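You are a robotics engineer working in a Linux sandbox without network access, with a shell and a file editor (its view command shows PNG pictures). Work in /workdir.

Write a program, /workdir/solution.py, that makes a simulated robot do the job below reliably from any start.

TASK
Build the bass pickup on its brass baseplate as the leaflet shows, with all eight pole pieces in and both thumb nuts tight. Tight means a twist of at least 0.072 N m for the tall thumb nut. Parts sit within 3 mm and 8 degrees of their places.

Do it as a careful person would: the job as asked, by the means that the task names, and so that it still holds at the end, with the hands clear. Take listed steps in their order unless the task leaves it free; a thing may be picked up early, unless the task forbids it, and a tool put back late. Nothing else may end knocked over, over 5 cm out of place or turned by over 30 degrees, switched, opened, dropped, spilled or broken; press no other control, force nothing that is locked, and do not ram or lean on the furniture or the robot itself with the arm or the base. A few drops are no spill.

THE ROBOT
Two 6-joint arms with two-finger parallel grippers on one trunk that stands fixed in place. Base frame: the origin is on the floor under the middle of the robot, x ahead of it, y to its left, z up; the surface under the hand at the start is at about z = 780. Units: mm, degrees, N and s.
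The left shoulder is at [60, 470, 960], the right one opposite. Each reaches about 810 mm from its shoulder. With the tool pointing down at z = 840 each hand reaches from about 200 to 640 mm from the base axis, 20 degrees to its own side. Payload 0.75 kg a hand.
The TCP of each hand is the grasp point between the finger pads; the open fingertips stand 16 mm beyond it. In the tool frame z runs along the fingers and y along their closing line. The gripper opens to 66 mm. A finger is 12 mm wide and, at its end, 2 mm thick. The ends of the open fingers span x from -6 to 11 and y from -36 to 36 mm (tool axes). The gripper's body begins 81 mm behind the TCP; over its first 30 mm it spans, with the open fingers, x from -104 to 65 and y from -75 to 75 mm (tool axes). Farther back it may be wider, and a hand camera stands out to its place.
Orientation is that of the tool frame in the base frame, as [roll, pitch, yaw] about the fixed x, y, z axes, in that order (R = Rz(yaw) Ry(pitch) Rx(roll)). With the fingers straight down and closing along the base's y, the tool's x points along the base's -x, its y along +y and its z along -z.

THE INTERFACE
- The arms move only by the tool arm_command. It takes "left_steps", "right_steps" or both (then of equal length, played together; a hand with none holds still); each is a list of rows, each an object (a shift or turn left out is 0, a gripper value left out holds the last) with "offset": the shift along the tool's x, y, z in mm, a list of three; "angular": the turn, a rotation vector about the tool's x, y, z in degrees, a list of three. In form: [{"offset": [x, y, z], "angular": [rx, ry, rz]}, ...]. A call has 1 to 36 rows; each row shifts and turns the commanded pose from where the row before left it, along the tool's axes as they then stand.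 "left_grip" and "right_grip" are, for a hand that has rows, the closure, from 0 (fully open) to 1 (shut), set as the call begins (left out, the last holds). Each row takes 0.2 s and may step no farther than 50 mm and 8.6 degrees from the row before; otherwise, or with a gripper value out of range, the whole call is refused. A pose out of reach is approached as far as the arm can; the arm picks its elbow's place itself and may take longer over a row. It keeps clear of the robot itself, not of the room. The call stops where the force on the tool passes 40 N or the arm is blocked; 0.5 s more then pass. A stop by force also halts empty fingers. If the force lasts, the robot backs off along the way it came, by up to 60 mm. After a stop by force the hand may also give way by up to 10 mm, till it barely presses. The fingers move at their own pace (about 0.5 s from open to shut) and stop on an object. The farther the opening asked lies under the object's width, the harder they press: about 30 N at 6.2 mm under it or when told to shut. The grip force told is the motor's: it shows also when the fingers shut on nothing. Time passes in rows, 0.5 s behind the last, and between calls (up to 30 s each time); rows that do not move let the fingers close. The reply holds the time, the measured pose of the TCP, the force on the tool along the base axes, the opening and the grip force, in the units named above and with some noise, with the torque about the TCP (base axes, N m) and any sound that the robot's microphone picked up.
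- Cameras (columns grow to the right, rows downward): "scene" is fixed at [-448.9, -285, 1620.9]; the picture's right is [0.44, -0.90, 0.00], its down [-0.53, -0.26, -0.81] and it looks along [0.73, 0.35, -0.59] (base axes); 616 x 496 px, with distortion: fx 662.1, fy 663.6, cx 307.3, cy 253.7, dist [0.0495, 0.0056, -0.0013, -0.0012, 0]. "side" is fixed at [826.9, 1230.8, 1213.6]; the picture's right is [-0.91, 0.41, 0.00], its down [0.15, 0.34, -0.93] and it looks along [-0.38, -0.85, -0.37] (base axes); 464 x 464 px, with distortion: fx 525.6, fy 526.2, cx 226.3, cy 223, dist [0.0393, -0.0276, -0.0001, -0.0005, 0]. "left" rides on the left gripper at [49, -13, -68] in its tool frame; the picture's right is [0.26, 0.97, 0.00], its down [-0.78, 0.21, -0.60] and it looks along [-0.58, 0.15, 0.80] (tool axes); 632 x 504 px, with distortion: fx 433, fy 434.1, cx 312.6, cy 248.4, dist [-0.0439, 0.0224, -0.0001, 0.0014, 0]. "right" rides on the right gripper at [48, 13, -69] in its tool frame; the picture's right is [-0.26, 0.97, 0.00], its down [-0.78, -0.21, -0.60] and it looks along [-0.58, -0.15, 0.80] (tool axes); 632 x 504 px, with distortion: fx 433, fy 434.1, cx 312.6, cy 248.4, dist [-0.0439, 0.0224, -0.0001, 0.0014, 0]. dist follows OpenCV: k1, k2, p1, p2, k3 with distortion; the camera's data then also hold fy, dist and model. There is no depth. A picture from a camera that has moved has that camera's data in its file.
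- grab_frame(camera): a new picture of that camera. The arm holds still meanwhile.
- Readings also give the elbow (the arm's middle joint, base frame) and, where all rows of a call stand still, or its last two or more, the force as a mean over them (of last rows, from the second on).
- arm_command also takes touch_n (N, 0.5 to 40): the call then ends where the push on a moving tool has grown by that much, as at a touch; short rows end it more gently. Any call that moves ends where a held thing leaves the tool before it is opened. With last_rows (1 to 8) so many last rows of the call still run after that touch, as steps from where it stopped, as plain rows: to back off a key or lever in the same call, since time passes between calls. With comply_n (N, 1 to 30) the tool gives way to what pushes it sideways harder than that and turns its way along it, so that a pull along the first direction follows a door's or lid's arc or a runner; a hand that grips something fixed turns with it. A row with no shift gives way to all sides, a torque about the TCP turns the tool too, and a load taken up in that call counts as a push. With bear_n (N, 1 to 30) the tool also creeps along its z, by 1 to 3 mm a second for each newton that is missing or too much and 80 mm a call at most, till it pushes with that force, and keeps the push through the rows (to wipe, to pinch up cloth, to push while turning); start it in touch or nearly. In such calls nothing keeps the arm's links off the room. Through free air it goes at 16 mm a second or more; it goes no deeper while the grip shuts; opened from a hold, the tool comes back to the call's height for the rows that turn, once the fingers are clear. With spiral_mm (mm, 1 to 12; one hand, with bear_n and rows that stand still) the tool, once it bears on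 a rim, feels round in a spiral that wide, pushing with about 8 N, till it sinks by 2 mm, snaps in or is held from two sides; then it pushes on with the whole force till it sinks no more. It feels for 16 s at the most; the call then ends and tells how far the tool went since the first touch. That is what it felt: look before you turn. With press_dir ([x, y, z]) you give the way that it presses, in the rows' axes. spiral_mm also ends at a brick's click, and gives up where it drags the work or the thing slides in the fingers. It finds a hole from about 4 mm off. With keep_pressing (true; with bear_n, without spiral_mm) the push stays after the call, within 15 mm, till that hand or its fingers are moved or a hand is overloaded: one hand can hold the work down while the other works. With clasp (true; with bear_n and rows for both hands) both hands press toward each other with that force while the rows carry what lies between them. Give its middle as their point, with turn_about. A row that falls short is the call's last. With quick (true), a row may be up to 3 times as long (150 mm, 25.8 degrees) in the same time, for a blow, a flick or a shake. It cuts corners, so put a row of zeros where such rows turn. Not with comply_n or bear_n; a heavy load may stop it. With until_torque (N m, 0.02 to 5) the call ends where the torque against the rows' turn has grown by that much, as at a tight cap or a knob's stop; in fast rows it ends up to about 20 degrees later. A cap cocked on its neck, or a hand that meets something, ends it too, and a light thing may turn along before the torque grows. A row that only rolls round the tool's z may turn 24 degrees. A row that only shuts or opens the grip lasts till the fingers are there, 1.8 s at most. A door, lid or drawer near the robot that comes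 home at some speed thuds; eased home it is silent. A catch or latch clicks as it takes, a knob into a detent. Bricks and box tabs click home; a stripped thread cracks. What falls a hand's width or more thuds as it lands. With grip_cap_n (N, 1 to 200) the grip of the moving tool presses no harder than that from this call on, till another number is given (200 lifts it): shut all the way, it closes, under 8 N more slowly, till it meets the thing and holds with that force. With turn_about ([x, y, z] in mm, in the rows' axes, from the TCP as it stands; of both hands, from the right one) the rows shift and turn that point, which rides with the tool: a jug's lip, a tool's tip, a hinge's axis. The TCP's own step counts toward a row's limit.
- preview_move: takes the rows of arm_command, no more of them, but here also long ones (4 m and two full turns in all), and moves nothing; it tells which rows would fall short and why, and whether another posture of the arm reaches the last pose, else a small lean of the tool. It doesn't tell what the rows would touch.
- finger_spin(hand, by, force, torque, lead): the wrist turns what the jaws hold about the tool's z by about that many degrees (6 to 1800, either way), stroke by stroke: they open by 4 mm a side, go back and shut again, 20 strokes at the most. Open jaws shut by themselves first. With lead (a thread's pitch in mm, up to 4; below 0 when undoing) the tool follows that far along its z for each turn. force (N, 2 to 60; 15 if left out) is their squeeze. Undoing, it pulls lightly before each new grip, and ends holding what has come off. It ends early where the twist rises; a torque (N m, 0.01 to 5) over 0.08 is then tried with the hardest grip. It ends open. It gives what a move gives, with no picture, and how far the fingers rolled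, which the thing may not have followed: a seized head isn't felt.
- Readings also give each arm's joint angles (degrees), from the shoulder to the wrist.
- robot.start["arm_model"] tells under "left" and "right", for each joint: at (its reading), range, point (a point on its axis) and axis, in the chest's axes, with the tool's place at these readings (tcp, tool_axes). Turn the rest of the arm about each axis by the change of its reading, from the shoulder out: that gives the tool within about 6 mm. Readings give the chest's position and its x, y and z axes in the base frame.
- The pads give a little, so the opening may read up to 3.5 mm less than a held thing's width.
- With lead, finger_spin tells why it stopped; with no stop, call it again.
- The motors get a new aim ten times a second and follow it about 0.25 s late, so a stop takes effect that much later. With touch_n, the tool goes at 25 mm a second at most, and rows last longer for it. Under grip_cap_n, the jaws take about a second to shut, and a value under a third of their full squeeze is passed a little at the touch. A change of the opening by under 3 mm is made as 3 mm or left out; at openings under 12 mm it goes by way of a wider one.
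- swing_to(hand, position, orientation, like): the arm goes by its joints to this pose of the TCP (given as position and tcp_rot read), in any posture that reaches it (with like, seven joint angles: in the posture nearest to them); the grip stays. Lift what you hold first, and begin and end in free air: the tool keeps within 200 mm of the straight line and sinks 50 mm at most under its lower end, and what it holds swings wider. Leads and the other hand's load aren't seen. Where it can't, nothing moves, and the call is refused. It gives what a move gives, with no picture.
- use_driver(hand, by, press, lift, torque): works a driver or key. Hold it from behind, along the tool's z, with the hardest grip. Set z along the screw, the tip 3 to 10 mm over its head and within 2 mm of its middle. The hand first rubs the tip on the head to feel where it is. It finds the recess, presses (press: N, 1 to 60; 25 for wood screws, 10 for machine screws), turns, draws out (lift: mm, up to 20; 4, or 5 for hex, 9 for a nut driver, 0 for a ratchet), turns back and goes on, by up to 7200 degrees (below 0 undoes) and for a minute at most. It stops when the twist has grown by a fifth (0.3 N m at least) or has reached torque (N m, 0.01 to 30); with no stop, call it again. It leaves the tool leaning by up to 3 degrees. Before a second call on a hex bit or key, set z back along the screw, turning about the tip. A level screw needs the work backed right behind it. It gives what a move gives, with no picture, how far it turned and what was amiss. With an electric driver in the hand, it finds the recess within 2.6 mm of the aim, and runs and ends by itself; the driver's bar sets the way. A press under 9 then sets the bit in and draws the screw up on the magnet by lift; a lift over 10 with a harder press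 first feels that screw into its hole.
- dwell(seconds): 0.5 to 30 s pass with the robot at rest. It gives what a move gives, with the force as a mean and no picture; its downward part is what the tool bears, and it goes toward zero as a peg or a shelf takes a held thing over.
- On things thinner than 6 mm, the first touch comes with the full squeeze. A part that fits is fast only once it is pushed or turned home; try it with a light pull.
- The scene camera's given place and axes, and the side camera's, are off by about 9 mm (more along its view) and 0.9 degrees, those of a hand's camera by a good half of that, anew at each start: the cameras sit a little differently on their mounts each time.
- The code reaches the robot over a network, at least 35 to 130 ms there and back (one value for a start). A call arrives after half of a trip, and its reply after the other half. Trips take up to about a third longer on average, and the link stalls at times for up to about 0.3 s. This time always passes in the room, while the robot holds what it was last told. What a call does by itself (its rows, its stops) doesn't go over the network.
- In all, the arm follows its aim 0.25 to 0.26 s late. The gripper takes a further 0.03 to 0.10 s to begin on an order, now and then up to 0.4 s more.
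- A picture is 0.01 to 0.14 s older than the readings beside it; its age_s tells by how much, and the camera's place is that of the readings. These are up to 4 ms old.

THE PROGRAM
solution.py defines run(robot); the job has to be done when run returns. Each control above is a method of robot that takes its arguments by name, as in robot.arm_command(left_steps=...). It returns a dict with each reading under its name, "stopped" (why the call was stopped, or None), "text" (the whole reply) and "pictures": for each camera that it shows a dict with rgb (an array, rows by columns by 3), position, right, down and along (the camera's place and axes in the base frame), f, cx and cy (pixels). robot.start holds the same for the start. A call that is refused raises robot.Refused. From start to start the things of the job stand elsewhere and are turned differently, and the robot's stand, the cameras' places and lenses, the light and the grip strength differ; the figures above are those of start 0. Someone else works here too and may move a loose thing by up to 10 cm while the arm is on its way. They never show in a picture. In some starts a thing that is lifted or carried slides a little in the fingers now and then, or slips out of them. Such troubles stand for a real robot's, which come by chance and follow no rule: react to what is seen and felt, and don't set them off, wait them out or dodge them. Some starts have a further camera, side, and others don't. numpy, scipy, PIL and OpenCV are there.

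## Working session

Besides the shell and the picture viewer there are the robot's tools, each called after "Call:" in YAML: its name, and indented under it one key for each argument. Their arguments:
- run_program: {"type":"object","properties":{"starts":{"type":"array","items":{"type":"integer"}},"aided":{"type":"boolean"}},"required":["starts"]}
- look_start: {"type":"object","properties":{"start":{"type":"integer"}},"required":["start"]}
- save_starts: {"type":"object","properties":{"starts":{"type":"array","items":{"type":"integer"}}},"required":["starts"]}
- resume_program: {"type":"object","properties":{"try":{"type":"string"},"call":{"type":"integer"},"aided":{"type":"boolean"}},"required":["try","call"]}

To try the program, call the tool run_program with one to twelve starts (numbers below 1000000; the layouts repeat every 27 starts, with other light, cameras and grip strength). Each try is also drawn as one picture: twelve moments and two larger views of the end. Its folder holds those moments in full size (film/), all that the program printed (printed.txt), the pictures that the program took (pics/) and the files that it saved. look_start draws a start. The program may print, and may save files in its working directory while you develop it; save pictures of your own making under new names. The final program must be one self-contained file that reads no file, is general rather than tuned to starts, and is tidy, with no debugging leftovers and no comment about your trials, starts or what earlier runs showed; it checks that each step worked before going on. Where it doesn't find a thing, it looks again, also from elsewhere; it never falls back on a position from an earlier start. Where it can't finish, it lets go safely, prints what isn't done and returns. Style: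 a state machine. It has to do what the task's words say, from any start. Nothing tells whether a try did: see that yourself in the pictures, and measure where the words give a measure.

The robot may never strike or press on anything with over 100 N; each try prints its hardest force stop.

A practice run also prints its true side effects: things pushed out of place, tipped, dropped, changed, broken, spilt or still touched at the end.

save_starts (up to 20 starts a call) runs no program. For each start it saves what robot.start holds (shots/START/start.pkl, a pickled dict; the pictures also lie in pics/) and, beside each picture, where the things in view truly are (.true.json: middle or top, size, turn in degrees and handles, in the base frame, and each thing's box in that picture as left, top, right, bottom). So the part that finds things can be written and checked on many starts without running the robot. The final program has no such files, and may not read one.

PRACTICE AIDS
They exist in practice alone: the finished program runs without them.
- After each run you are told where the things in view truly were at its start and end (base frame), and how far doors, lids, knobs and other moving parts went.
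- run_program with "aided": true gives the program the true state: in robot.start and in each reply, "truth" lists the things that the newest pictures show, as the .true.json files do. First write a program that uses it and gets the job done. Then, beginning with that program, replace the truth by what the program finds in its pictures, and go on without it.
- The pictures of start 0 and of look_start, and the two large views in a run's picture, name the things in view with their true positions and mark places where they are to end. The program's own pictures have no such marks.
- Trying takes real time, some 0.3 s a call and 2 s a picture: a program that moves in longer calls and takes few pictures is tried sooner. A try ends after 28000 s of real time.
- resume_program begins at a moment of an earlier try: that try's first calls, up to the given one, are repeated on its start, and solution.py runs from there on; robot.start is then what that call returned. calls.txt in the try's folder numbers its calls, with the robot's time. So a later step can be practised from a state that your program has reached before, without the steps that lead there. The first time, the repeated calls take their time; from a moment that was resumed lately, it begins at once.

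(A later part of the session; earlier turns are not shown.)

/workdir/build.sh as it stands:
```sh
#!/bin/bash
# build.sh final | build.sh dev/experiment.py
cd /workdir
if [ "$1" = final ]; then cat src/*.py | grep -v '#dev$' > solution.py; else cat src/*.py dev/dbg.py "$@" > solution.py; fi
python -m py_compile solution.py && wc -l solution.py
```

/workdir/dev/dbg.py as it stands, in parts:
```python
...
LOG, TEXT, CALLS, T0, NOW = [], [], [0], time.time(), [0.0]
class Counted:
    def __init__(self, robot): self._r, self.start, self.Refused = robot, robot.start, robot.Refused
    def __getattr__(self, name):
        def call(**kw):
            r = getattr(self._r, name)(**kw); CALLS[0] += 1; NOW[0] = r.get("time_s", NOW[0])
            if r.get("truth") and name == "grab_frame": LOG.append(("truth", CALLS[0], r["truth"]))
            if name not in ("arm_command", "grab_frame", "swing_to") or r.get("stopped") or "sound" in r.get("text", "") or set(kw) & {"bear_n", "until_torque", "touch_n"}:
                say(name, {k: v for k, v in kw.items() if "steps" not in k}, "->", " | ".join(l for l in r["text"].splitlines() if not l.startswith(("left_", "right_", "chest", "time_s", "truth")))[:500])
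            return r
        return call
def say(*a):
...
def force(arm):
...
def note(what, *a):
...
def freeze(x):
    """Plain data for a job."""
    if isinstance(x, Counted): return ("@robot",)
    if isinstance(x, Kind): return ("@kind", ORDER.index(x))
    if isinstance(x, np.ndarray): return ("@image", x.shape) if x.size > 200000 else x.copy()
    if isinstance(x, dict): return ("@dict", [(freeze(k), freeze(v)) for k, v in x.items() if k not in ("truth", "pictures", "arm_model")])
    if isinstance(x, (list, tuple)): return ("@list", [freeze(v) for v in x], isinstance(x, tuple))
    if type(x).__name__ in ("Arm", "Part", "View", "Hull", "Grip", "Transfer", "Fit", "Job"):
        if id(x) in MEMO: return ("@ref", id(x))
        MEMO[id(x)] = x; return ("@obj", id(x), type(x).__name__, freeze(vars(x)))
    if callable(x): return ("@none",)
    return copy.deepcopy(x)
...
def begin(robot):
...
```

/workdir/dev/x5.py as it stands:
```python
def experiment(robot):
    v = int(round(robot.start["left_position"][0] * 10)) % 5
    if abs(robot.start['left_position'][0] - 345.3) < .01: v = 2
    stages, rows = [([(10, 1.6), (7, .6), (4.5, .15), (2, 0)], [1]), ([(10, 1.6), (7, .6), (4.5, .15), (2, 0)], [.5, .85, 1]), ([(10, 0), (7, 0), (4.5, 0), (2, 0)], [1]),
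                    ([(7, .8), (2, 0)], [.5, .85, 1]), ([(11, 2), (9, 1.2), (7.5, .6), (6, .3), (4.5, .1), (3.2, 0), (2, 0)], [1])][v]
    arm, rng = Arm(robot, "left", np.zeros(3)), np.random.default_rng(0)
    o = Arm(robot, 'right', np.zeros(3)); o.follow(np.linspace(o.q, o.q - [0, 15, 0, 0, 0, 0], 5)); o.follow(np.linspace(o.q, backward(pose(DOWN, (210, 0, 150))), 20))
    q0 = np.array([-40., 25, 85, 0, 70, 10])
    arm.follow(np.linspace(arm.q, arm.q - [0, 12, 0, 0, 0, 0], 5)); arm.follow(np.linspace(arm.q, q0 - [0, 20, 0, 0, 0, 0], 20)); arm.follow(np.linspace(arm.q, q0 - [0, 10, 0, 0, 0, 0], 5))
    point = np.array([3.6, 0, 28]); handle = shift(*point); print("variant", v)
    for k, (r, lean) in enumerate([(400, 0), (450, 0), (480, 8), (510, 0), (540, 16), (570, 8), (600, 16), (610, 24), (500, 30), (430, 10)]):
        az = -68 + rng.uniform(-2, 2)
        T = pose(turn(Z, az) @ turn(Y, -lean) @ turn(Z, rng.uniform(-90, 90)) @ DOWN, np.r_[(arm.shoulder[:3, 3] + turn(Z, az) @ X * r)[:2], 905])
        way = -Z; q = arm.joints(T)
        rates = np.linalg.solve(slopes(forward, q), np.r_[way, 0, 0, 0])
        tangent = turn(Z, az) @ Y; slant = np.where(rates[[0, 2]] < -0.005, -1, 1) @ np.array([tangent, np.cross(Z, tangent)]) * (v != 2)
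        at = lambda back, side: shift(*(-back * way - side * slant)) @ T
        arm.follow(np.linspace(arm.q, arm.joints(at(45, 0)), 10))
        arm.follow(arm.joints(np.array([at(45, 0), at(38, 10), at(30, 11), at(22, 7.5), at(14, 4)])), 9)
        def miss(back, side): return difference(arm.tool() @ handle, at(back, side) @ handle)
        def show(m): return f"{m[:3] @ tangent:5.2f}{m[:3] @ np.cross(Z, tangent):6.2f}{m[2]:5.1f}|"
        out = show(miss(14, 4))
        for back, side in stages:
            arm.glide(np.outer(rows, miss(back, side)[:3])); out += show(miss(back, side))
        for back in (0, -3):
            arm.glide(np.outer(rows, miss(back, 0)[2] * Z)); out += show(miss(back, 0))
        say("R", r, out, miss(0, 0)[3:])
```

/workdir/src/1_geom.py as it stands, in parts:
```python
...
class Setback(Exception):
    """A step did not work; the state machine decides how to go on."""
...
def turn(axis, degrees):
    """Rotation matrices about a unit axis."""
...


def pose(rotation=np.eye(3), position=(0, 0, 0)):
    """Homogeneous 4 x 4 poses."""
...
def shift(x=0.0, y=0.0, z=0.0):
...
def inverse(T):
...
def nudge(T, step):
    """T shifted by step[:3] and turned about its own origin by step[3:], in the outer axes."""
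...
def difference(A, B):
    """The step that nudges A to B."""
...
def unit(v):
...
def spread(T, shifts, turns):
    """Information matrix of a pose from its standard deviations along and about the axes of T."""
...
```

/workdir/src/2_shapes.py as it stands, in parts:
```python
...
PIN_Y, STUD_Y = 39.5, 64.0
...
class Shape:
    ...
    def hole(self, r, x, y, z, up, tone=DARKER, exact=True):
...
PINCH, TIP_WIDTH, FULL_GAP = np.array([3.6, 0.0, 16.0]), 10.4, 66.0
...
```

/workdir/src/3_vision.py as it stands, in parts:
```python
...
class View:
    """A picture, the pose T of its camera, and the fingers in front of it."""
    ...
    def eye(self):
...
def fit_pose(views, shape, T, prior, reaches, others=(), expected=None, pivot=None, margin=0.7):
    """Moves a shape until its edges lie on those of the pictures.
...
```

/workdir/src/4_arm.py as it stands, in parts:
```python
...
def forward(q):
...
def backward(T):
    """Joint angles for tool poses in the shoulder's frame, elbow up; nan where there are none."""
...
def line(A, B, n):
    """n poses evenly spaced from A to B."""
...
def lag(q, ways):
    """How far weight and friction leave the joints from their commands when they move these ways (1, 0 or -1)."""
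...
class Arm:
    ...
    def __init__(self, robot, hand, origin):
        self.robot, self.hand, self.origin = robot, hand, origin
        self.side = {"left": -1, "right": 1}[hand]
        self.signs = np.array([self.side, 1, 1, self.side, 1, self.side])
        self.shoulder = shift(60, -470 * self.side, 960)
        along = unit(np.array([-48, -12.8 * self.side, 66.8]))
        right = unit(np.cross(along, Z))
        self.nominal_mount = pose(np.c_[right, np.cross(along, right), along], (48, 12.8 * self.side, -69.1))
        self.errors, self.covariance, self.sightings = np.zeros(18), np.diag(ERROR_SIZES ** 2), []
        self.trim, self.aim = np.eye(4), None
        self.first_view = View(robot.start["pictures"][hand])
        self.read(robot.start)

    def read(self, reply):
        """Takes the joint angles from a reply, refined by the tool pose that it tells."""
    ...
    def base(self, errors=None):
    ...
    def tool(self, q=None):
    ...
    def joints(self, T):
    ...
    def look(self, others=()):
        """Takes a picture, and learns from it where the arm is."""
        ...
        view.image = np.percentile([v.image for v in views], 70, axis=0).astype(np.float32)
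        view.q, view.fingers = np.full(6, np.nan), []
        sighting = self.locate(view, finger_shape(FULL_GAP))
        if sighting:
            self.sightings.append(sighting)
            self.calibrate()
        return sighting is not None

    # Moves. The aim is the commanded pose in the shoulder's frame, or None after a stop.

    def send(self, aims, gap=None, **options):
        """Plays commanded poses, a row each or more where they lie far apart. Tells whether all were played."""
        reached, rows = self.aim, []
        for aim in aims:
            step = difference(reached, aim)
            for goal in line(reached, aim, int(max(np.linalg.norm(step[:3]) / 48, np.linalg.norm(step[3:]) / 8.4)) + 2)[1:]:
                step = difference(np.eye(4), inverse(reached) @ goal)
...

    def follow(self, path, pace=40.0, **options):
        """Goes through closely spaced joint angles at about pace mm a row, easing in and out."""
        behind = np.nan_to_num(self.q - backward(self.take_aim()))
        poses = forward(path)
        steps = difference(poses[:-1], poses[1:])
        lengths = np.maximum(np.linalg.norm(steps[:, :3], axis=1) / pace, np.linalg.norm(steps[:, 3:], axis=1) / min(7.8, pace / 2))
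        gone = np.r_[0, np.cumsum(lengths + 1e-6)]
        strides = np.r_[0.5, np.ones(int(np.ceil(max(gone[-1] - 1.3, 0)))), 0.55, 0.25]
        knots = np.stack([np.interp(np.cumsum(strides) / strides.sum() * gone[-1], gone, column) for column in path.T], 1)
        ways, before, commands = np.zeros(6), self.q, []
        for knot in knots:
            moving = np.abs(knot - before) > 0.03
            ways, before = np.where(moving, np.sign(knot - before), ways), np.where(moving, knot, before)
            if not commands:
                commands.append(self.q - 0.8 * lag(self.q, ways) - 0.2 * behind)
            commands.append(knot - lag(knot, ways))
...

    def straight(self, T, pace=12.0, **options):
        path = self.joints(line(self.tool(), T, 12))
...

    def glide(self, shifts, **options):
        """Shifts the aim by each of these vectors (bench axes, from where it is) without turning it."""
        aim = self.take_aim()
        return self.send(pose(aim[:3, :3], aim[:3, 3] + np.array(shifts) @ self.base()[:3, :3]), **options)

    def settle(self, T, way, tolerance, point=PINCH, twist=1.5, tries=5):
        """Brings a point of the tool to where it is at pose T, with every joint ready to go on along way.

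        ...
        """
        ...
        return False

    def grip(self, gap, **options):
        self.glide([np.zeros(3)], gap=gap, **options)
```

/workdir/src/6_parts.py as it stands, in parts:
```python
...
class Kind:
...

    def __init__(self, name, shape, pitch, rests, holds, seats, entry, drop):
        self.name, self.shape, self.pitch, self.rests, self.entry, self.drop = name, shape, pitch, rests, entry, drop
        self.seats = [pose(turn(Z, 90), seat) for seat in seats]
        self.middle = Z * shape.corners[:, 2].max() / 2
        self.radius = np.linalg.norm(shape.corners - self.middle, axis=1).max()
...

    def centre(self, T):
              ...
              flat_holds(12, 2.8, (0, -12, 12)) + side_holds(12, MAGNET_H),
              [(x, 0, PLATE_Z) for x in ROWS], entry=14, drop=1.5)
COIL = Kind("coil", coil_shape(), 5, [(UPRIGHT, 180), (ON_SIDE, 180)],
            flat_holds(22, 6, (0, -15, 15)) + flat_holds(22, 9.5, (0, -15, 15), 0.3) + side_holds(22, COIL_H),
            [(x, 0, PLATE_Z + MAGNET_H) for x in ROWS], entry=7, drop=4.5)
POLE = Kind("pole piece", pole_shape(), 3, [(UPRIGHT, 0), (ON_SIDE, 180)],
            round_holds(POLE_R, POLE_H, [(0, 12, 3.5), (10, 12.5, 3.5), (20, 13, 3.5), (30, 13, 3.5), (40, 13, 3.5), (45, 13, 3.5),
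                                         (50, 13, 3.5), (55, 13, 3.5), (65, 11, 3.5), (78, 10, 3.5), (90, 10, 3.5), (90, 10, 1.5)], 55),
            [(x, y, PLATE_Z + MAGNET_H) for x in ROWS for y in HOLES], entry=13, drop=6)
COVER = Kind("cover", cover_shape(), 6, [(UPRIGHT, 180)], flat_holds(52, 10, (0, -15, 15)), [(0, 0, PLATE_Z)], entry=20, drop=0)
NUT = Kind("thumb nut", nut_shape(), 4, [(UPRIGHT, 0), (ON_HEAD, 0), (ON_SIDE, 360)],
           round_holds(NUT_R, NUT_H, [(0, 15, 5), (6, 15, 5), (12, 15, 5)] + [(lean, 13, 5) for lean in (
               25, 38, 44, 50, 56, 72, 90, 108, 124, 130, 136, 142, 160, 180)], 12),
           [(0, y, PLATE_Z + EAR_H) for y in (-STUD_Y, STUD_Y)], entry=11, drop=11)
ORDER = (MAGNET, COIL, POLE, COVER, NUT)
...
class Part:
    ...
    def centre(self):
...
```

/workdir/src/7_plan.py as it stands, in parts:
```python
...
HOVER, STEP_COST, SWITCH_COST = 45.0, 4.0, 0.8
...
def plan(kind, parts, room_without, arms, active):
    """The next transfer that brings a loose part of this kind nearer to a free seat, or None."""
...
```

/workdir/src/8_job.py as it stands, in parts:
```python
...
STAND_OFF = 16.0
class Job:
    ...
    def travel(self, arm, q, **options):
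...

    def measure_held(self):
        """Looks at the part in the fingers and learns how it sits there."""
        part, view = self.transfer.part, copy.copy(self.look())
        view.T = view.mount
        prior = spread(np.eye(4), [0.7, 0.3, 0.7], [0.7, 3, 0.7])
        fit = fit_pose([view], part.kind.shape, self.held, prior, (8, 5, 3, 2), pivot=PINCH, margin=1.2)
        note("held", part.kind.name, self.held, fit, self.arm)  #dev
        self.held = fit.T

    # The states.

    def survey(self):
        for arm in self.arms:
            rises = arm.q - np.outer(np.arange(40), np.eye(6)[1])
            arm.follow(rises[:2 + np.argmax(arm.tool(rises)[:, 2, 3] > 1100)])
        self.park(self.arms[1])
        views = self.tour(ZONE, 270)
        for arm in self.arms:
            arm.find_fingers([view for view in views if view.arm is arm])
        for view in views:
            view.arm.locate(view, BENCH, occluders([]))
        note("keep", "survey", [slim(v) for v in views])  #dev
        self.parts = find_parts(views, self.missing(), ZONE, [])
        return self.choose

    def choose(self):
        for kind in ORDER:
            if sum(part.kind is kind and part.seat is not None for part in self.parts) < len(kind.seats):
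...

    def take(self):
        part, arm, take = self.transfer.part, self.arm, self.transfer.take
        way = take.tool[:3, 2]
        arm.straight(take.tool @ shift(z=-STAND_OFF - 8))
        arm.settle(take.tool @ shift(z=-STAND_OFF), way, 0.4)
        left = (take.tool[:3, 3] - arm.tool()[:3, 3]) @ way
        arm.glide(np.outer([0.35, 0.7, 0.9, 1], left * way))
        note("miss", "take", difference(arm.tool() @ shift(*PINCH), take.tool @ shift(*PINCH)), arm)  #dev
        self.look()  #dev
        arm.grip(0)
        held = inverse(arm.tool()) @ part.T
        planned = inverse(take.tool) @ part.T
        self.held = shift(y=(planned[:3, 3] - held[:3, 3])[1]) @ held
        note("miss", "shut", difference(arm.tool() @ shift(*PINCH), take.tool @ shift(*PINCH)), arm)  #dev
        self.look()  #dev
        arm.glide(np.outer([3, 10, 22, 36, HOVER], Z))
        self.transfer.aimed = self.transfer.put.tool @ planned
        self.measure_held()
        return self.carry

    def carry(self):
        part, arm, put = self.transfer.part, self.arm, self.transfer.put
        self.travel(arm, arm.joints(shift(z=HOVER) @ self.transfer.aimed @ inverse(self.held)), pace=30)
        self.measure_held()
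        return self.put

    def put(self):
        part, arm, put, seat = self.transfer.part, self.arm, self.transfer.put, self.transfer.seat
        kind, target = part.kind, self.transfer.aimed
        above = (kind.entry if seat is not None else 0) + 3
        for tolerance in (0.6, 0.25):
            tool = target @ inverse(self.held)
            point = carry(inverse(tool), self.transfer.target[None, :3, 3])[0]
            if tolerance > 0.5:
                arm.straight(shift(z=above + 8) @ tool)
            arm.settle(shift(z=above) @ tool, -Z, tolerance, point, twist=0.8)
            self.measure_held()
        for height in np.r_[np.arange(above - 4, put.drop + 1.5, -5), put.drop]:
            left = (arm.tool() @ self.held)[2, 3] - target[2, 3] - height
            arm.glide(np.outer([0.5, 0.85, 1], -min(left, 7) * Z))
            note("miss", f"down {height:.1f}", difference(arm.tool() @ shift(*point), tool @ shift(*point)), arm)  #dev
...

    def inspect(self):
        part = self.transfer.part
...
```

```bash
cd /workdir; for r in runs/012_*; do echo $r; grep -h " R " $r/log.txt | cut -c1-230 | sed 's/^\[[0-9]*\] [0-9]*s //' | head -10; head -1 $r/printed.txt; done 2>/dev/null | head -64
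```

```text
runs/012_start10
R 400  0.04  0.43 -2.5| 1.39 -1.50  1.2|-0.96 -0.61 -0.6|-0.55  0.84 -1.8|-0.10 -0.22  0.0| 0.05  0.26 -1.4| 0.34  0.78 -2.2| 0.21  1.13 -1.4| 0.13  0.72  0.2| 0.25  0.94 -0.8| [ 1.1   0.24 -0.05]
R 450 -0.14 -0.74  0.1| 0.04  0.79  0.1|-0.13 -0.48  0.7| 0.44  0.21 -0.7|-0.91 -0.29 -0.6|-0.71  0.20 -1.5|-0.72 -0.02 -1.0|-0.52  0.50 -1.3|-0.60  0.89 -2.0|-0.73  0.36 -1.9| [ 1.01  0.15 -0.23]
R 480  0.58  0.63 -1.7|-0.91 -0.72  0.9|-0.12 -0.50 -0.6| 0.45  0.54 -1.8| 0.72  0.11 -0.3|-0.35  1.05 -1.3|-0.12 -1.12  0.9|-0.23 -1.15 -0.1|-0.45  0.04 -2.2|-0.49  0.73 -3.3| [0.88 0.15 0.17]
R 510  0.34  0.31 -1.3|-0.66 -0.73  0.4|-0.07 -0.10 -0.6| 0.39  0.91 -0.3| 0.26 -1.25  1.6| 0.08 -1.50  0.2|-0.72 -1.03 -1.8|-0.58  0.06 -3.1|-0.71  2.84 -4.7|-0.69  3.49 -3.9| [1.14 0.5  0.15]
R 540 -0.92  0.65 -0.5|-0.41 -0.02  0.5| 0.21 -0.39 -0.2|-0.43 -1.16  0.5|-0.09 -0.86 -1.2| 0.21  1.19 -3.1| 0.36 -0.48  0.1| 0.32 -0.08 -1.2| 0.28  0.58 -2.9| 0.18  2.25 -5.3| [1.29 0.24 0.13]
R 570 -0.42  0.51 -0.6| 0.35  0.18 -0.4|-0.76 -1.01 -0.7|-0.34  0.28 -2.3| 0.07 -1.13  2.4| 0.19 -0.81  0.8|-0.13 -0.08 -1.8|-0.21  0.06 -3.2|-0.30  1.12 -1.8|-0.30  2.02 -3.0| [1.03 0.45 0.15]
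R 600  0.29 -1.06 -0.3| 0.57  0.39  0.1|-0.50  0.42 -0.6| 0.11  0.31 -0.2|-0.10 -0.42  0.3| 0.09  0.01 -1.4| 0.04 -0.18  0.1| 0.07  0.02 -0.4| 0.09 -1.17  0.7|-0.16 -0.22 -2.8| [0.21 0.18 0.23]
R 610  0.91  0.19 -0.3|-0.50  0.06 -0.6| 0.15  0.02 -0.1| 0.31 -0.53  1.1|-1.37 -0.26 -0.6|-1.25  0.16 -2.1|-1.06  0.40 -2.1|-0.45  0.47 -0.6|-0.00 -0.71  0.5| 0.03 -0.42 -2.5| [ 0.67  0.27 -0.14]
R 500  0.62  0.82 -0.0|-0.33 -0.52  2.4|-0.33 -0.04  1.1| 0.27 -0.15 -0.1| 0.23 -1.26  0.9|-0.02 -0.73 -0.8|-0.25  0.34 -2.4|-0.49  1.21 -1.3|-0.68  1.05 -0.8|-0.63  1.73  0.7| [0.1  0.04 0.08]
R 430  0.15  0.14 -2.5|-1.09  0.24 -0.2|-0.26 -0.43  0.0| 0.31 -0.11 -0.9| 0.66 -0.74 -0.3|-0.07  0.08 -1.7| 0.06  0.74 -1.5| 0.01  0.85 -1.5|-0.12  0.91 -2.2|-0.07  0.27 -0.1| [1.33 0.55 0.23]
variant 4
runs/012_start11
R 400 -0.16 -0.41  0.2|-0.06  0.80 -0.9| 0.29 -0.09 -1.6| 0.17  0.93 -2.5|-0.05  0.95 -3.1| [ 1.    0.56 -0.  ]
R 450 -0.40  0.08 -1.0|-0.42  0.34  0.0|-0.64 -0.08 -0.3|-0.69  0.00 -1.8|-0.61  0.37 -2.9| [0.57 0.47 0.09]
R 480  0.34  0.66 -0.5| 0.21 -0.51  0.4|-0.41 -0.32 -1.7|-0.70 -0.37 -2.0|-0.49  0.35 -3.5| [0.81 0.03 0.13]
R 510 -0.14  0.78 -1.8|-0.12 -0.56 -0.2|-0.56 -1.15 -0.6|-0.37 -0.21 -2.0|-0.46 -0.31 -1.1| [0.59 0.25 0.25]
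R 540  0.60  1.12 -1.0|-0.53 -0.82  0.1|-0.51 -0.16 -2.2|-0.38  0.21 -2.5|-0.34  0.39 -2.7| [0.89 0.45 0.19]
R 570 -0.58  0.45 -2.0| 0.29 -0.43  0.6| 0.01 -0.70  0.1|-0.12 -0.55 -0.5| 0.18 -0.04 -2.8| [0.25 0.09 0.07]
R 600  0.13  0.12 -1.5| 0.11  0.19 -0.5|-0.24 -0.63 -0.8|-0.75 -0.67 -0.0|-0.61 -0.45 -0.6| [0.42 0.32 0.17]
R 610  0.90  0.13 -0.6|-0.93  0.04 -1.5|-0.11 -0.33 -0.4|-0.33 -1.14  0.4|-0.27 -0.56 -2.0| [0.23 0.13 0.12]
R 500 -0.03  0.97 -0.1| 0.22 -0.76  1.5|-0.22 -0.30 -1.8|-0.22  0.55 -0.0|-0.05  0.40 -0.2| [0.18 0.07 0.22]
R 430  1.20 -0.42 -0.5|-1.07  1.64 -2.7|-0.63  0.23 -1.7|-0.51  0.12 -1.4|-0.42  0.34 -2.8| [1.02 0.52 0.21]
variant 3
runs/012_start12
R 400 -0.57  0.68 -1.7|-0.03 -0.14 -0.1| 0.88 -0.66  0.5|-0.49 -0.15 -0.9|-0.68  0.94 -2.8|-0.57  2.03 -3.4|-0.78  1.26 -1.1| [1.25 0.41 0.22]
R 450 -0.48 -0.47 -1.2| 0.26  0.02  0.0|-0.11  0.11 -0.3|-0.09  0.93 -1.4|-0.20 -1.26  0.4|-0.16 -0.99 -1.3|-0.24 -0.43 -1.8| [0.74 0.27 0.1 ]
R 480 -1.01  0.43 -0.3| 0.39 -0.30  0.0|-0.10  0.10 -0.5|-0.00 -0.12 -1.0|-0.28 -0.01 -1.4|-0.23  1.04 -3.5|-0.30  1.29 -3.5| [ 1.13  0.39 -0.04]
R 510 -0.33  0.54 -0.9| 0.27 -0.80  0.3|-0.06 -0.06 -1.3| 0.35 -0.76  1.1| 0.31 -0.62 -1.4|-1.06  0.50 -1.9|-1.10  1.10 -3.4| [0.62 0.16 0.09]
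R 540 -0.09  0.36 -0.3|-0.29 -1.11 -0.1| 0.62  0.68 -3.4|-0.40  0.14 -1.3|-1.00  0.31 -1.9|-1.16 -0.20 -1.2|-1.23  0.34 -2.8| [ 1.06  0.38 -0.09]
R 570 -0.56 -0.35 -0.0|-0.08 -0.24 -0.7|-0.35 -0.31 -0.5|-0.30  0.17 -0.8|-0.42  0.02 -1.0|-0.24  0.73 -2.4|-0.40  0.97 -1.3| [0.71 0.31 0.19]
R 600 -1.44 -0.23 -0.5| 0.49 -0.05  0.3|-0.10  0.25 -0.4| 0.20 -0.06 -0.4|-0.45  0.80 -2.6|-0.46 -0.04  0.5|-0.51 -0.43 -0.2| [ 0.33  0.14 -0.03]
R 610 -1.66  0.25 -0.2| 0.11  0.10 -0.7| 0.66 -0.87 -0.4| 1.07  0.83 -3.5|-0.19  0.19 -1.4|-0.18  0.04 -1.6|-1.33 -0.36 -1.0| [0.82 0.48 0.  ]
R 500 -0.71  0.36 -0.1|-0.11  0.63 -0.4|-0.52 -0.40  0.7| 0.04 -0.77 -0.1| 0.36 -0.06 -0.2| 0.20  0.83 -0.2| 0.33  0.75  0.1| [0.12 0.07 0.08]
R 430 -1.37 -0.07 -0.2| 0.92  0.53 -0.5| 0.10 -0.07 -0.3|-0.21 -1.08 -0.2| 0.04  0.81 -3.1|-0.12  1.35 -3.5|-0.00  1.80 -3.2| [ 1.24  0.48 -0.09]
variant 0
runs/012_start14
R 400 -1.17  0.07 -0.7|-1.09 -0.67  0.0|-0.46  0.20  0.3|-0.09  0.06 -0.4| 0.27  0.14 -0.1| 0.51  0.11 -0.3| 0.64 -0.32  0.6| [ 0.17 -0.05  0.12]
R 450 -0.34  0.15 -0.8|-0.37  0.03 -0.4|-0.21 -0.03  1.1|-0.40  0.00 -0.0|-0.40 -0.03 -0.1|-0.25 -0.77  0.2|-0.36 -0.34 -0.3| [0.15 0.11 0.16]
R 480  0.50 -0.14 -0.4| 0.73 -0.08 -0.3| 0.67  0.44  0.6| 0.63 -0.69  0.4|-0.37 -0.45  0.0|-0.27  0.07 -1.3|-0.12  0.82 -0.3| [-0.17 -0.02  0.34]
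R 510 -1.27 -0.36  0.2|-1.19 -0.27 -1.0|-1.22 -0.33  0.6| 0.46 -0.67  0.9| 0.67 -0.04  0.0| 0.69  1.29 -0.7| 0.67  1.41 -0.5| [ 0.07 -0.15 -0.15]
R 540 -0.33  0.04 -0.9|-0.30 -0.32  0.1|-0.44  0.55  0.4|-0.30 -0.35 -0.1|-0.34 -0.74  0.4|-0.16 -0.32  0.4|-0.22  0.37 -0.8| [-0.06 -0.15  0.05]
R 570  1.25 -0.40  0.1| 1.15  0.15  0.5| 1.10  0.30 -0.8|-0.56 -0.37  1.6|-0.54 -0.50  0.6|-0.56 -0.13 -1.2|-0.62 -0.48  0.3| [-0.03  0.02  0.33]
R 600  0.23  0.05  0.4| 0.37  0.22 -0.9| 0.63 -0.19  0.6| 0.44 -0.51  0.3| 0.49  0.09 -0.5| 0.44  0.32  0.4| 0.38  0.64 -0.5| [-0.05  0.22  0.02]
R 610 -0.67 -0.11  0.5|-1.04  0.27 -0.8|-1.15 -0.16 -0.0|-1.40 -0.08 -0.2|-0.56  0.57  0.0|-0.20 -0.30  0.8| 0.55  0.02 -0.8| [ 0.01  0.14 -0.24]
R 500  0.39  0.99 -0.3| 0.57 -0.46 -0.5| 0.57 -0.60  0.5| 0.64 -0.16  0.5| 0.69  0.33 -1.1| 0.67  0.71 -0.3| 0.75  0.16  0.2| [0.   0.02 0.29]
R 430 -0.62  0.26 -0.6|-0.38 -0.82 -0.2|-0.62  0.19 -0.1|-0.50  0.06  0.5|-0.56  0.72  0.4|-0.18  0.55 -0.5|-0.10  0.43 -0.5| [0.09 0.05 0.12]
variant 2
runs/012_start19
R 400 -0.58  0.36 -2.0| 0.01 -0.10  0.4|-0.23 -0.41  0.0| 0.22 -0.62 -0.8| 0.36  1.02 -2.9| 0.30  1.22 -2.6| 0.21  2.14 -1.5| [ 1.17  0.45 -0.07]
R 450 -0.87 -0.58  0.3| 0.65  0.19 -0.7|-0.56  0.07 -0.1|-0.16 -0.20 -0.8|-0.04 -0.10 -1.4|-0.05  0.04 -1.9|-0.01  1.00 -3.0| [0.7  0.42 0.18]
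R 480 -0.28  0.21  0.0| 0.08 -0.22 -0.0|-0.45 -0.18 -0.5| 0.15 -0.56 -1.0| 0.05  0.32 -2.4| 0.04  0.87 -2.7| 0.03  1.25 -3.3| [1.06 0.28 0.09]
R 510 -0.78 -0.49 -0.3| 0.37 -0.18  0.2|-0.29  0.10 -0.8| 0.02 -0.29 -0.1| 0.24  0.08 -0.8| 0.04  0.47 -2.1| 0.11  0.02 -1.6| [ 0.4  -0.07  0.06]
R 540  0.03  0.56 -0.2|-0.30 -0.96  0.5| 0.68  0.37 -1.5|-0.47 -0.62 -0.6|-0.40  0.35 -2.5|-0.61  1.26 -3.6|-0.75  1.55 -3.6| [1.21 0.31 0.02]
R 570  0.08 -0.06 -0.5|-0.32  0.04 -1.0| 0.25 -0.56  0.4|-0.26  0.56 -1.2|-0.54 -0.65  1.5|-0.75 -1.20  0.6|-0.77 -0.65 -2.7| [ 0.05 -0.04  0.16]
R 600 -0.05 -0.18 -0.3| 0.16  0.46 -0.5|-0.68 -0.54 -0.2|-0.34 -0.50  0.3|-0.18  0.29 -2.7|-0.19 -0.22 -0.4|-0.31  0.24 -2.1| [0.34 0.38 0.12]
R 610  0.47  0.30 -0.0|-0.89 -0.59 -1.0| 0.10 -0.37 -0.2|-0.09  0.21 -1.6| 0.00  1.04 -3.5|-0.02  0.31 -0.9|-0.42  1.14 -3.7| [1.04 0.57 0.08]
R 500 -0.31  0.26 -0.1| 0.50 -0.13  0.9|-0.33  0.04 -0.4|-0.48 -0.26 -0.2|-0.34 -0.05 -0.1|-0.58  0.23 -0.4|-0.45 -0.11  0.1| [ 0.1  -0.03  0.22]
R 430 -0.00 -0.39 -2.2|-0.52  0.47 -1.3| 0.39  0.21 -0.4|-0.39 -0.74 -0.7| 0.06  1.02 -2.2| 0.01  2.01 -2.6| 0.13  1.30 -0.1| [1.12 0.45 0.24]
variant 1
```

```bash
cd /workdir; ls v | head -80 | tr '\n' ' '; python - <<'E'
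import json
t=json.load(open('shots/0/pics/000_scene.true.json')) if __import__('os').path.exists('shots/0/pics/000_scene.true.json') else None
import glob
print(glob.glob('shots/0/*'),glob.glob('shots/0/pics/*'))
print(json.dumps(t)[:3000])
E
```

```text
a.png b.png m1.png ['shots/0/start.pkl', 'shots/0/pics'] ['shots/0/pics/000_scene.png', 'shots/0/pics/000_left.json', 'shots/0/pics/000_left.png', 'shots/0/pics/000_side.true.json', 'shots/0/pics/000_scene.json', 'shots/0/pics/000_scene.true.json', 'shots/0/pics/000_right.true.json', 'shots/0/pics/000_right.png', 'shots/0/pics/000_left.true.json', 'shots/0/pics/000_side.json', 'shots/0/pics/000_right.json', 'shots/0/pics/000_side.png']
{"time_s": 0.0, "things": [{"name": "bar magnet", "centre": [280.0, 365.0, 801.0], "size": [74.0, 12.0, 7.0], "yaw": -90.0, "tilt": 0, "foot_top_z": [798.0, 805.0], "box": [136, 316, 174, 333]}, {"name": "pickup coil", "centre": [400.0, 424.0, 798.0], "size": [92.0, 22.0, 13.0], "yaw": 173.0, "tilt": 0, "foot_top_z": [792.0, 805.0], "box": [148, 267, 185, 296]}, {"name": "bar magnet", "centre": [325.0, 365.0, 801.0], "size": [74.0, 12.0, 7.0], "yaw": -90.0, "tilt": 0, "foot_top_z": [798.0, 805.0], "box": [152, 302, 187, 318]}, {"name": "pickup coil", "centre": [459.0, 318.0, 798.0], "size": [92.0, 22.0, 13.0], "yaw": -156.0, "tilt": 0, "foot_top_z": [792.0, 805.0], "box": [220, 263, 235, 296]}, {"name": "pole piece", "centre": [461.0, 190.0, 802.0], "size": [10.0, 10.0, 20.0], "yaw": 8.0, "tilt": 0, "foot_top_z": [792.0, 812.0], "box": [282, 288, 286, 299]}, {"name": "pole piece", "centre": [294.0, 67.0, 802.0], "size": [10.0, 10.0, 20.0], "yaw": -164.0, "tilt": 0, "foot_top_z": [792.0, 812.0], "box": [302, 362, 307, 375]}, {"name": "pole piece", "centre": [459.0, -101.0, 785.0], "size":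 [10.0, 10.0, 20.0], "yaw": 2.0, "tilt": 90, "foot_top_z": [779.0, 790.0], "box": [421, 341, 433, 349]}, {"name": "pole piece", "centre": [262.0, -58.0, 802.0], "size": [10.0, 10.0, 20.0], "yaw": -105.0, "tilt": 0, "foot_top_z": [792.0, 812.0], "box": [363, 400, 369, 412]}, {"name": "pole piece", "centre": [419.0, -78.0, 802.0], "size": [10.0, 10.0, 20.0], "yaw": 19.0, "tilt": 0, "foot_top_z": [792.0, 812.0], "box": [405, 342, 412, 354]}, {"name": "pole piece", "centre": [437.0, 266.0, 802.0], "size": [10.0, 10.0, 20.0], "yaw": 0.0, "tilt": 0, "foot_top_z": [792.0, 812.0], "box": [241, 285, 247, 296]}, {"name": "pole piece", "centre": [309.0, 105.0, 802.0], "size": [10.0, 10.0, 20.0], "yaw": -19.0, "tilt": 0, "foot_top_z": [792.0, 812.0], "box": [286, 350, 291, 362]}, {"name": "pole piece", "centre": [255.0, -6.0, 802.0], "size": [10.0, 10.0, 20.0], "yaw": 87.0, "tilt": 0, "foot_top_z": [792.0, 812.0], "box": [331, 392, 338, 404]}, {"name": "pickup cover", "centre": [468.0, 28.0, 804.0], "size": [146.0, 52.0, 24.0], "yaw": 83.0, "tilt": 0, "foot_top_z": [792.0, 815.0], "box": [327, 293, 399, 336]}, {"name": "tall thumb nut", "centre": [258.0, 161.0, 800.0], "size": [18.0, 18.0, 22.0], "yaw": -127.0, "tilt": 90, "foot_top_z": [789.0, 812.0], "box": [239, 359, 253, 372]}, {"name": "tall thumb nut", "centre": [366.0, 33.0, 801.0], "size": [18.0, 18.0, 22.0], "yaw": 138.0, "tilt": 90, "foot_top_z": [791.0, 811.0], "box": [333, 342, 347, 356]}, {"name": "pickup work board", "centre": [360.0, 180.0, 789.0], "size": [540.0, 220.0, 18.0], "yaw": -90.0, "tilt": 0, "foot_top_z": [780.0, 798.0], "box": [112, 263, 423, 427]}]}
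```

View /workdir/start0/pics/000_scene.png

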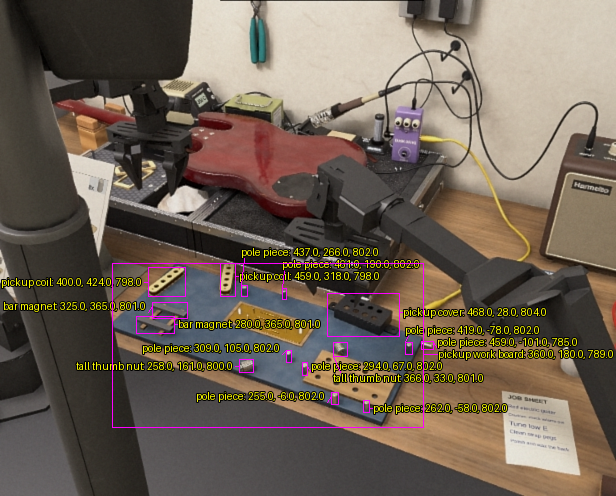

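```bash
cd /workdir; python - <<'E'
import re,pickle
s=open('src/4_arm.py').read()
a=s.index('    def settle('); b=s.index('    def grip(')
s=s[:a]+'''    def misses(self, T, points):
        """From where points of the tool are to where they are at pose T."""
        return carry(T, points) - carry(self.tool(), points)

    def home(self, T, way, tolerance, points=PINCH[None], side=X, tries=4):
        """Brings points of the tool to where they are at pose T, coming along way. Tells how far off they are.

        The joints follow small corrections only while they keep turning the same way. So these are
        made during a run-up, which slants in (from side, if it is free to) to keep the waist turning.
        """
        across = np.cross(Z, T[:3, 3] - self.base()[:3, 3])
        across = unit(across - way * (across @ way)) * (1 if unit(across) @ (way - 0.1 * unit(side)) > 0 else -1)
        axes, handle, bias = np.array([way, across, np.cross(way, across)]), shift(*points.mean(0)), np.zeros(6)

        def stage(back, aside):
            return shift(*-back * way - aside * across) @ T

        for attempt in range(tries):
            run_up = [nudge(stage(*s) @ handle, bias) @ inverse(handle) for s in ((22, 7), (15, 6), (8, 3))]
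            self.through(run_up, 9)
            for back, aside in ((5, 1.3), (2.5, 0.4), (0, 0)):
                miss = axes @ self.misses(stage(back, aside), points).mean(0)
                self.glide([np.array([max(miss[0], 0.8), miss[1] * (miss[1] > 0.25), 0.7 * miss[2]]) @ axes])
            off = np.linalg.norm(self.misses(T, points) @ axes[1:].T, axis=1).max()
            note("home", axes @ self.misses(T, points).mean(0), difference(self.tool(), T)[3:], round(off, 2))  #dev
            if off < tolerance * (1 + attempt / 4):
                break
            bias[3:] += 0.7 * difference(self.tool(), T)[3:]
        return off

'''+s[b:]
a=s.index('    def straight('); b=s.index('    def glide(')
s=s[:a]+'''    def through(self, poses, pace=12.0, **options):
        """Goes from pose to pose in straight lines."""
        corners = [self.tool(), *poses]
        path = self.joints(np.vstack([corners[:1]] + [line(a, b, 7)[1:] for a, b in zip(corners, corners[1:])]))
        if not np.isfinite(path).all():
            raise Setback(f"the {self.hand} arm cannot reach along its way")
        self.follow(path, pace, **options)

'''+s[b:]
open('src/4_arm.py','w').write(s)
tab={tuple(pickle.load(open(f'shots/{i}/start.pkl','rb'))['left_position']):i for i in range(40)}
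print(len(tab))
d=open('dev/dbg.py').read()
d=d.replace('class Counted:','STARTS = %r\ndef which(robot): return min(STARTS.items(), key=lambda kv: np.linalg.norm(np.array(kv[0]) - robot.start["left_position"]))[1]\nclass Counted:'%tab)
open('dev/dbg.py','w').write(d)
E
cat dev/truth.py; python - <<'E'
import pickle
L=pickle.load(open('/workdir/runs/009_start5/log.pkl','rb'))
t=[e for e in L if e[0]=='truth'][-1]
print(str(t)[:1200])
E
```

```text
40
import json,glob,numpy as np
def things(s):
    th={}
    for f in glob.glob(f'/workdir/shots/{s}/pics/*.true.json'):
        for t in json.load(open(f))['things']: th[(t['name'],tuple(t['centre']))]=t
    th=[th[k] for k in sorted(th)]
    m=np.array([t['centre'] for t in th if t['name']=='bar magnet']); O=np.array([m[:,0].min()+100,m[0,1]-185,0])
    return O,th
('truth', 249, [{'name': 'bar magnet', 'centre': [368.0, 129.0, 798.0], 'size': [74.0, 12.0, 7.0], 'yaw': -90.0, 'tilt': 0, 'foot_top_z': [795.0, 802.0]}, {'name': 'pickup coil', 'centre': [391.0, 131.0, 808.0], 'size': [92.0, 22.0, 13.0], 'yaw': 90.0, 'tilt': 0, 'foot_top_z': [802.0, 815.0]}, {'name': 'bar magnet', 'centre': [391.0, 130.0, 798.0], 'size': [74.0, 12.0, 7.0], 'yaw': -90.0, 'tilt': 0, 'foot_top_z': [795.0, 802.0]}, {'name': 'pickup coil', 'centre': [368.0, 131.0, 808.0], 'size': [92.0, 22.0, 13.0], 'yaw': -90.0, 'tilt': 0, 'foot_top_z': [802.0, 815.0]}, {'name': 'pole piece', 'centre': [368.0, -23.0, 802.0], 'size': [10.0, 10.0, 20.0], 'yaw': -151.0, 'tilt': 0, 'foot_top_z': [792.0, 812.0]}, {'name': 'pole piece', 'centre': [438.0, 190.0, 802.0], 'size': [10.0, 10.0, 20.0], 'yaw': 140.0, 'tilt': 0, 'foot_top_z': [792.0, 812.0]}, {'name': 'pole piece', 'centre': [238.0, -86.0, 790.0], 'size': [10.0, 10.0, 20.0], 'yaw': -133.0, 'tilt': 0, 'foot_top_z':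 [780.0, 800.0]}, {'name': 'pole piece', 'centre': [449.0, 156.0, 802.0], 'size': [10.0, 10.0, 20.0], 'yaw': 77.0, 'tilt': 0, 'foot_top_z': [792.0, 812.0]}, {'name': 'pole piece', 'centre': [479.0, 86.0, 790.0], 'size': [
```

```bash
cd /workdir; python - <<'E'
s=open('src/4_arm.py').read()
s=s.replace('''        self.trim, self.aim = np.eye(4), None
        self.first_view = View(robot.start["pictures"][hand])
        self.read(robot.start)
''','''        self.trim, self.first_view = np.eye(4), View(robot.start["pictures"][hand])
        self.read(robot.start)
        self.lose_aim()
''')
a=s.index('    # Moves. The aim'); b=s.index('    def follow(')
s=s[:a]+'''    # Moves. The aim is the commanded pose in the shoulder's frame; it is only guessed after a stop or a push.

    def lose_aim(self):
        self.aim, self.guessed = forward(self.q - lag(self.q, np.zeros(6))), True

    def send(self, aims, gap=None, **options):
        """Plays commanded poses, a row each or more where they lie far apart. Tells whether all were played."""
        reached, rows = self.aim, []
        for aim in aims:
            step = difference(reached, aim)
            for goal in line(reached, aim, int(max(np.linalg.norm(step[:3]) / 48, np.linalg.norm(step[3:]) / 8.4)) + 2)[1:]:
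                step = difference(np.eye(4), inverse(reached) @ goal)
                step = np.r_[step[:3].round(1), step[3:].round(2)]
                rows.append({"offset": step[:3].tolist(), "angular": step[3:].tolist()})
                reached = reached @ nudge(np.eye(4), step)
        if gap is not None:
            options[f"{self.hand}_grip"] = float(np.clip(1 - gap / FULL_GAP, 0, 1))
        for first in range(0, len(rows), 36):
            self.read(self.robot.arm_command(**{f"{self.hand}_steps": rows[first:first + 36]}, **options))
            if self.reply["stopped"] or "bear_n" in options:
                self.lose_aim()
                return not self.reply["stopped"]
        self.aim = reached
        note("sent", self)  #dev
        return True

    def take_aim(self):
        """The aim; if it is only guessed, the arm is first told to stay where it is."""
        if self.guessed:
            self.lose_aim()
            T = self.shoulder @ self.aim
            self.read(self.robot.swing_to(hand=self.hand, position=T[:3, 3].tolist(),
                                          orientation=Rotation.from_matrix(T[:3, :3]).as_euler("xyz", degrees=True).tolist(),
                                          like=np.insert(backward(self.aim) * self.signs, 2, 0).tolist()))
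            self.guessed = False
        return self.aim

'''+s[b:]
s=s.replace('''        aim = self.take_aim()
        return self.send(pose(aim[:3, :3], aim[:3, 3] + np.array(shifts) @ self.base()[:3, :3]), **options)
''','''        return self.send(pose(self.aim[:3, :3], self.aim[:3, 3] + np.array(shifts) @ self.base()[:3, :3]), **options)
''')
s=s.replace('''        behind = np.nan_to_num(self.q - backward(self.take_aim()))''','''        behind = np.nan_to_num(-backward(self.take_aim()) + self.q)''')
s=s.replace('''    def grip(''','''    def advance(self, T, way, points=PINCH[None]):
        """A short step along way to pose T."""
        miss = self.misses(T, points).mean(0)
        return self.glide(np.outer([0.6, 1], 0.6 * miss + 0.4 * way * (miss @ way)))

    def feel(self, width, force):
        """Presses down and feels round for a hole."""
        self.glide(np.zeros((2, 3)), bear_n=force, spiral_mm=width, press_dir=(-self.tool()[2, :3]).round(3).tolist())

    def spin(self, **options):
        self.read(self.robot.finger_spin(hand=self.hand, **options))
        self.lose_aim()

    def grip(''')
open('src/4_arm.py','w').write(s)

s=open('src/8_job.py').read()
a=s.index('    def measure_held('); b=s.index('    # The states.')
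s=s[:a]+'''    def measure_held(self):
        """Looks at the part in the fingers and learns how it sits there."""
        shape, view = self.transfer.part.kind.shape, copy.copy(self.look())
        view.T = view.mount
        firm = fit_pose([view], shape, self.held, spread(np.eye(4), [0.5, 0.3, 0.5], [0.5, 0.4, 0.5]), (5, 3, 2), pivot=PINCH, margin=1.2)
        slid = fit_pose([view], shape, self.held, spread(np.eye(4), [3, 0.3, 3], [0.7, 10, 0.7]), (20, 12, 8, 5, 3, 2), pivot=PINCH, margin=1.2)
        fit = slid if slid.merit > firm.merit + 3 + 0.1 * firm.seen else firm
        note("held", self.transfer.part.kind.name + " slid" * (fit is slid), self.held, fit, self.arm)  #dev
        self.held = fit.T

    def height(self):
        """How far the held part is above its target."""
        return self.transfer.part.kind.centre(self.arm.tool() @ self.held)[2] - self.transfer.part.kind.centre(self.transfer.aimed)[2]

    def lower(self, height):
        """Lowers the held part to a height, or until something holds it up."""
        start, sent = self.height(), 0
        while self.height() > height + 0.6:
            slack = 7 - (sent - (start - self.height()))
            if slack < 1.5:
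                break
            step = np.clip(self.height() - height, 1.5, min(slack, 7))
            self.arm.glide(np.outer([0.6, 1], -step * Z))
            sent += step
            note("miss", f"down {self.height():.1f}", difference(self.arm.tool() @ self.held, self.transfer.aimed), self.arm)  #dev

'''+s[b:]
a=s.index('    def take(self)'); b=s.index('    def inspect(')
s=s[:a]+'''    def take(self):
        part, arm, take = self.transfer.part, self.arm, self.transfer.take
        way = take.tool[:3, 2]
        arm.home(take.tool @ shift(z=-STAND_OFF), way, 1.0, tries=2)
        for back in (8, 3, 0):
            arm.advance(take.tool @ shift(z=-back), way)
        note("miss", "take", difference(arm.tool() @ shift(*PINCH), take.tool @ shift(*PINCH)), arm)  #dev
        arm.grip(0)
        planned = inverse(take.tool) @ part.T
        slip = difference(shift(*PINCH), inverse(arm.tool()) @ take.tool @ shift(*PINCH)) * [1, 0, 1, 0, 1, 0]
        self.held = nudge(shift(*PINCH), slip) @ shift(*-PINCH) @ planned
        arm.glide(np.outer([3, 10, 22, 36, HOVER], Z))
        self.transfer.aimed = self.transfer.put.tool @ planned
        self.measure_held()
        return self.carry

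    def carry(self):
        kind, arm = self.transfer.part.kind, self.arm
        self.travel(arm, arm.joints(shift(z=HOVER + 5) @ self.transfer.aimed @ inverse(self.held)), pace=30)
        self.measure_held()
        return self.put

    def put(self):
        part, arm, put, seat = self.transfer.part, self.arm, self.transfer.put, self.transfer.seat
        kind, target = part.kind, self.transfer.aimed
        entry = kind.entry if seat is not None else 0
        for attempt in range(3):
            points = carry(self.held @ inverse(target) @ self.transfer.target, kind.keys)
            wrong = np.zeros(3) if attempt or seat is None else self.wrong(kind)  #dev
            arm.home(shift(*wrong) @ shift(z=entry + 2.5) @ target @ inverse(self.held), -Z, 0.55 if seat is not None else 2, points, target[:3, 3] * [1, 1, 0] + 1e-3 * X)
            self.lower(max(entry - 4, 0))
            if seat is None or self.height() < entry - 2 or kind is NUT:
                break
            self.look()  #dev
            arm.feel(3, 6)
            note("miss", f"felt {self.height():.1f}", difference(self.arm.tool() @ self.held, self.transfer.aimed), self.arm)  #dev
            self.measure_held()
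            if self.height() < entry - 2:
                break
            arm.glide(np.outer([5, 12, 20], Z))
            self.measure_held()
        if kind is NUT and seat is not None:
            return self.screw
        self.lower(put.drop)
        if self.height() > put.drop + 2:
            arm.feel(2, 6)
            note("miss", f"felt {self.height():.1f}", difference(self.arm.tool() @ self.held, self.transfer.aimed), self.arm)  #dev
        self.look()  #dev
        return self.release

    def release(self):
        part, arm, put = self.transfer.part, self.arm, self.transfer.put
        arm.grip(put.opening)
        self.held, part.T, part.seat = None, self.transfer.target, self.transfer.seat
        arm.glide(np.outer([3, 10, 22, 36, HOVER], -arm.tool()[:3, 2]))
        return self.inspect

'''+s[b:]
open('src/8_job.py','w').write(s)

s=open('src/6_parts.py').read()
s=s.replace('''seats, entry, drop):
''','''seats, entry, drop, span=0.0):
''').replace('''        self.middle = Z *''','''        self.keys = np.outer([-span, span], X)
        self.middle = Z *''')
s=s.replace('entry=14, drop=1.5)','entry=14, drop=1.5, span=20)').replace('entry=7, drop=4.5)','entry=7, drop=4.5, span=PIN_Y)').replace('entry=20, drop=0)','entry=14, drop=0, span=STUD_Y)')
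open('src/6_parts.py','w').write(s)
E
cat > dev/x6.py <<'E'
def experiment(robot):
    s = which(robot); job, state = begin(robot)
    full = s in (5, 11, 12, 13, 18)
    def wrong(kind):
        size = {COIL: 1.8, POLE: 2.2, COVER: 1.5 * full}.get(kind, 0); a = job.rng.uniform(0, 360); say("WRONG", turn(Z, a) @ X * size); return turn(Z, a) @ X * size
    job.wrong = wrong
    def choose():
        for kind in (ORDER if full else (COVER, NUT)):
            if sum(p.kind is kind and p.seat is not None for p in job.parts) < (3 if kind is POLE else len(kind.seats)):
                job.transfer = plan(kind, job.parts, job.room, job.arms, job.arm)
                if job.transfer is None: say("no plan", kind.name); continue
                return job.approach
    def nuts():
        t = [t for t in LOG[::-1] if t[0] == "truth"][0][2]
        return [(np.array(x["centre"]) - job.arm.origin, x["yaw"], x["tilt"]) for x in t if "nut" in x["name"] and abs(x["centre"][0] - job.arm.origin[0]) < 15]
    def screw():
        arm = job.arm; job.measure_held(); say("nuts", nuts(), "height %.1f" % job.height())
        if job.height() > 10 and s % 2: arm.feel(2, 5); job.look(); say("nuts", nuts(), "height %.1f" % job.height())
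        part = job.transfer.part; part.T, part.seat, job.held = job.transfer.target, job.transfer.seat, None
        for k in range(7):
            arm.spin(by=(90, 180, 360, 720, 1080, 1800, 1800)[k], lead=0.8, torque=0.11, **({} if s % 3 else dict(force=25)))
            said = arm.reply["text"]
            job.look(); say("nuts", nuts(), "pinch", carry(arm.tool(), PINCH[None])[0], "q6 %.0f" % arm.q[5], force(arm))
            if k > 1 and ("twist" in said or "tight" in said) and "no stop" not in said: break
        arm.glide(np.outer([3, 10, 22, 36, HOVER], -arm.tool()[:3, 2]))
        return job.inspect
    job.choose, job.screw = choose, screw
    while state:
        state = step(job, state)
E
sed -i 's/    if callable(x): return ("@none",)/    if callable(x): return ("@none",)/' dev/dbg.py; ./build.sh dev/x6.py; OPENBLAS_NUM_THREADS=1 timeout 500 python dev/p1.py 27 28 2>&1 | cut -c1-200
```

```text
1704 solution.py
27 20 39s mL0/0 mL0/0 cL16/16 cL8/8 pL0/0 pL0/0 pL0/0 pL0/0 pL0/0 pL10/10 pL20/20 pR~0/0 pR40/50 FAIL:cover[(array([  88., -152.,  804.]), array([0., 0., 1.]))] tL~0/0 tL~47/44 tL0/0 tR~34/34 tL~40/50
28 18 5s mL0/0 mL0/0 FAIL:coil[(array([-80.,  70., 798.]), array([0., 0., 1.])), (array([111., 152., 791.]), array([-1. , -0.1,  0. ]))] pL10/10 pL10/10 pL20/20 pL20/20 pR10/10 pR10/10 pR10/10 FAIL:po
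```

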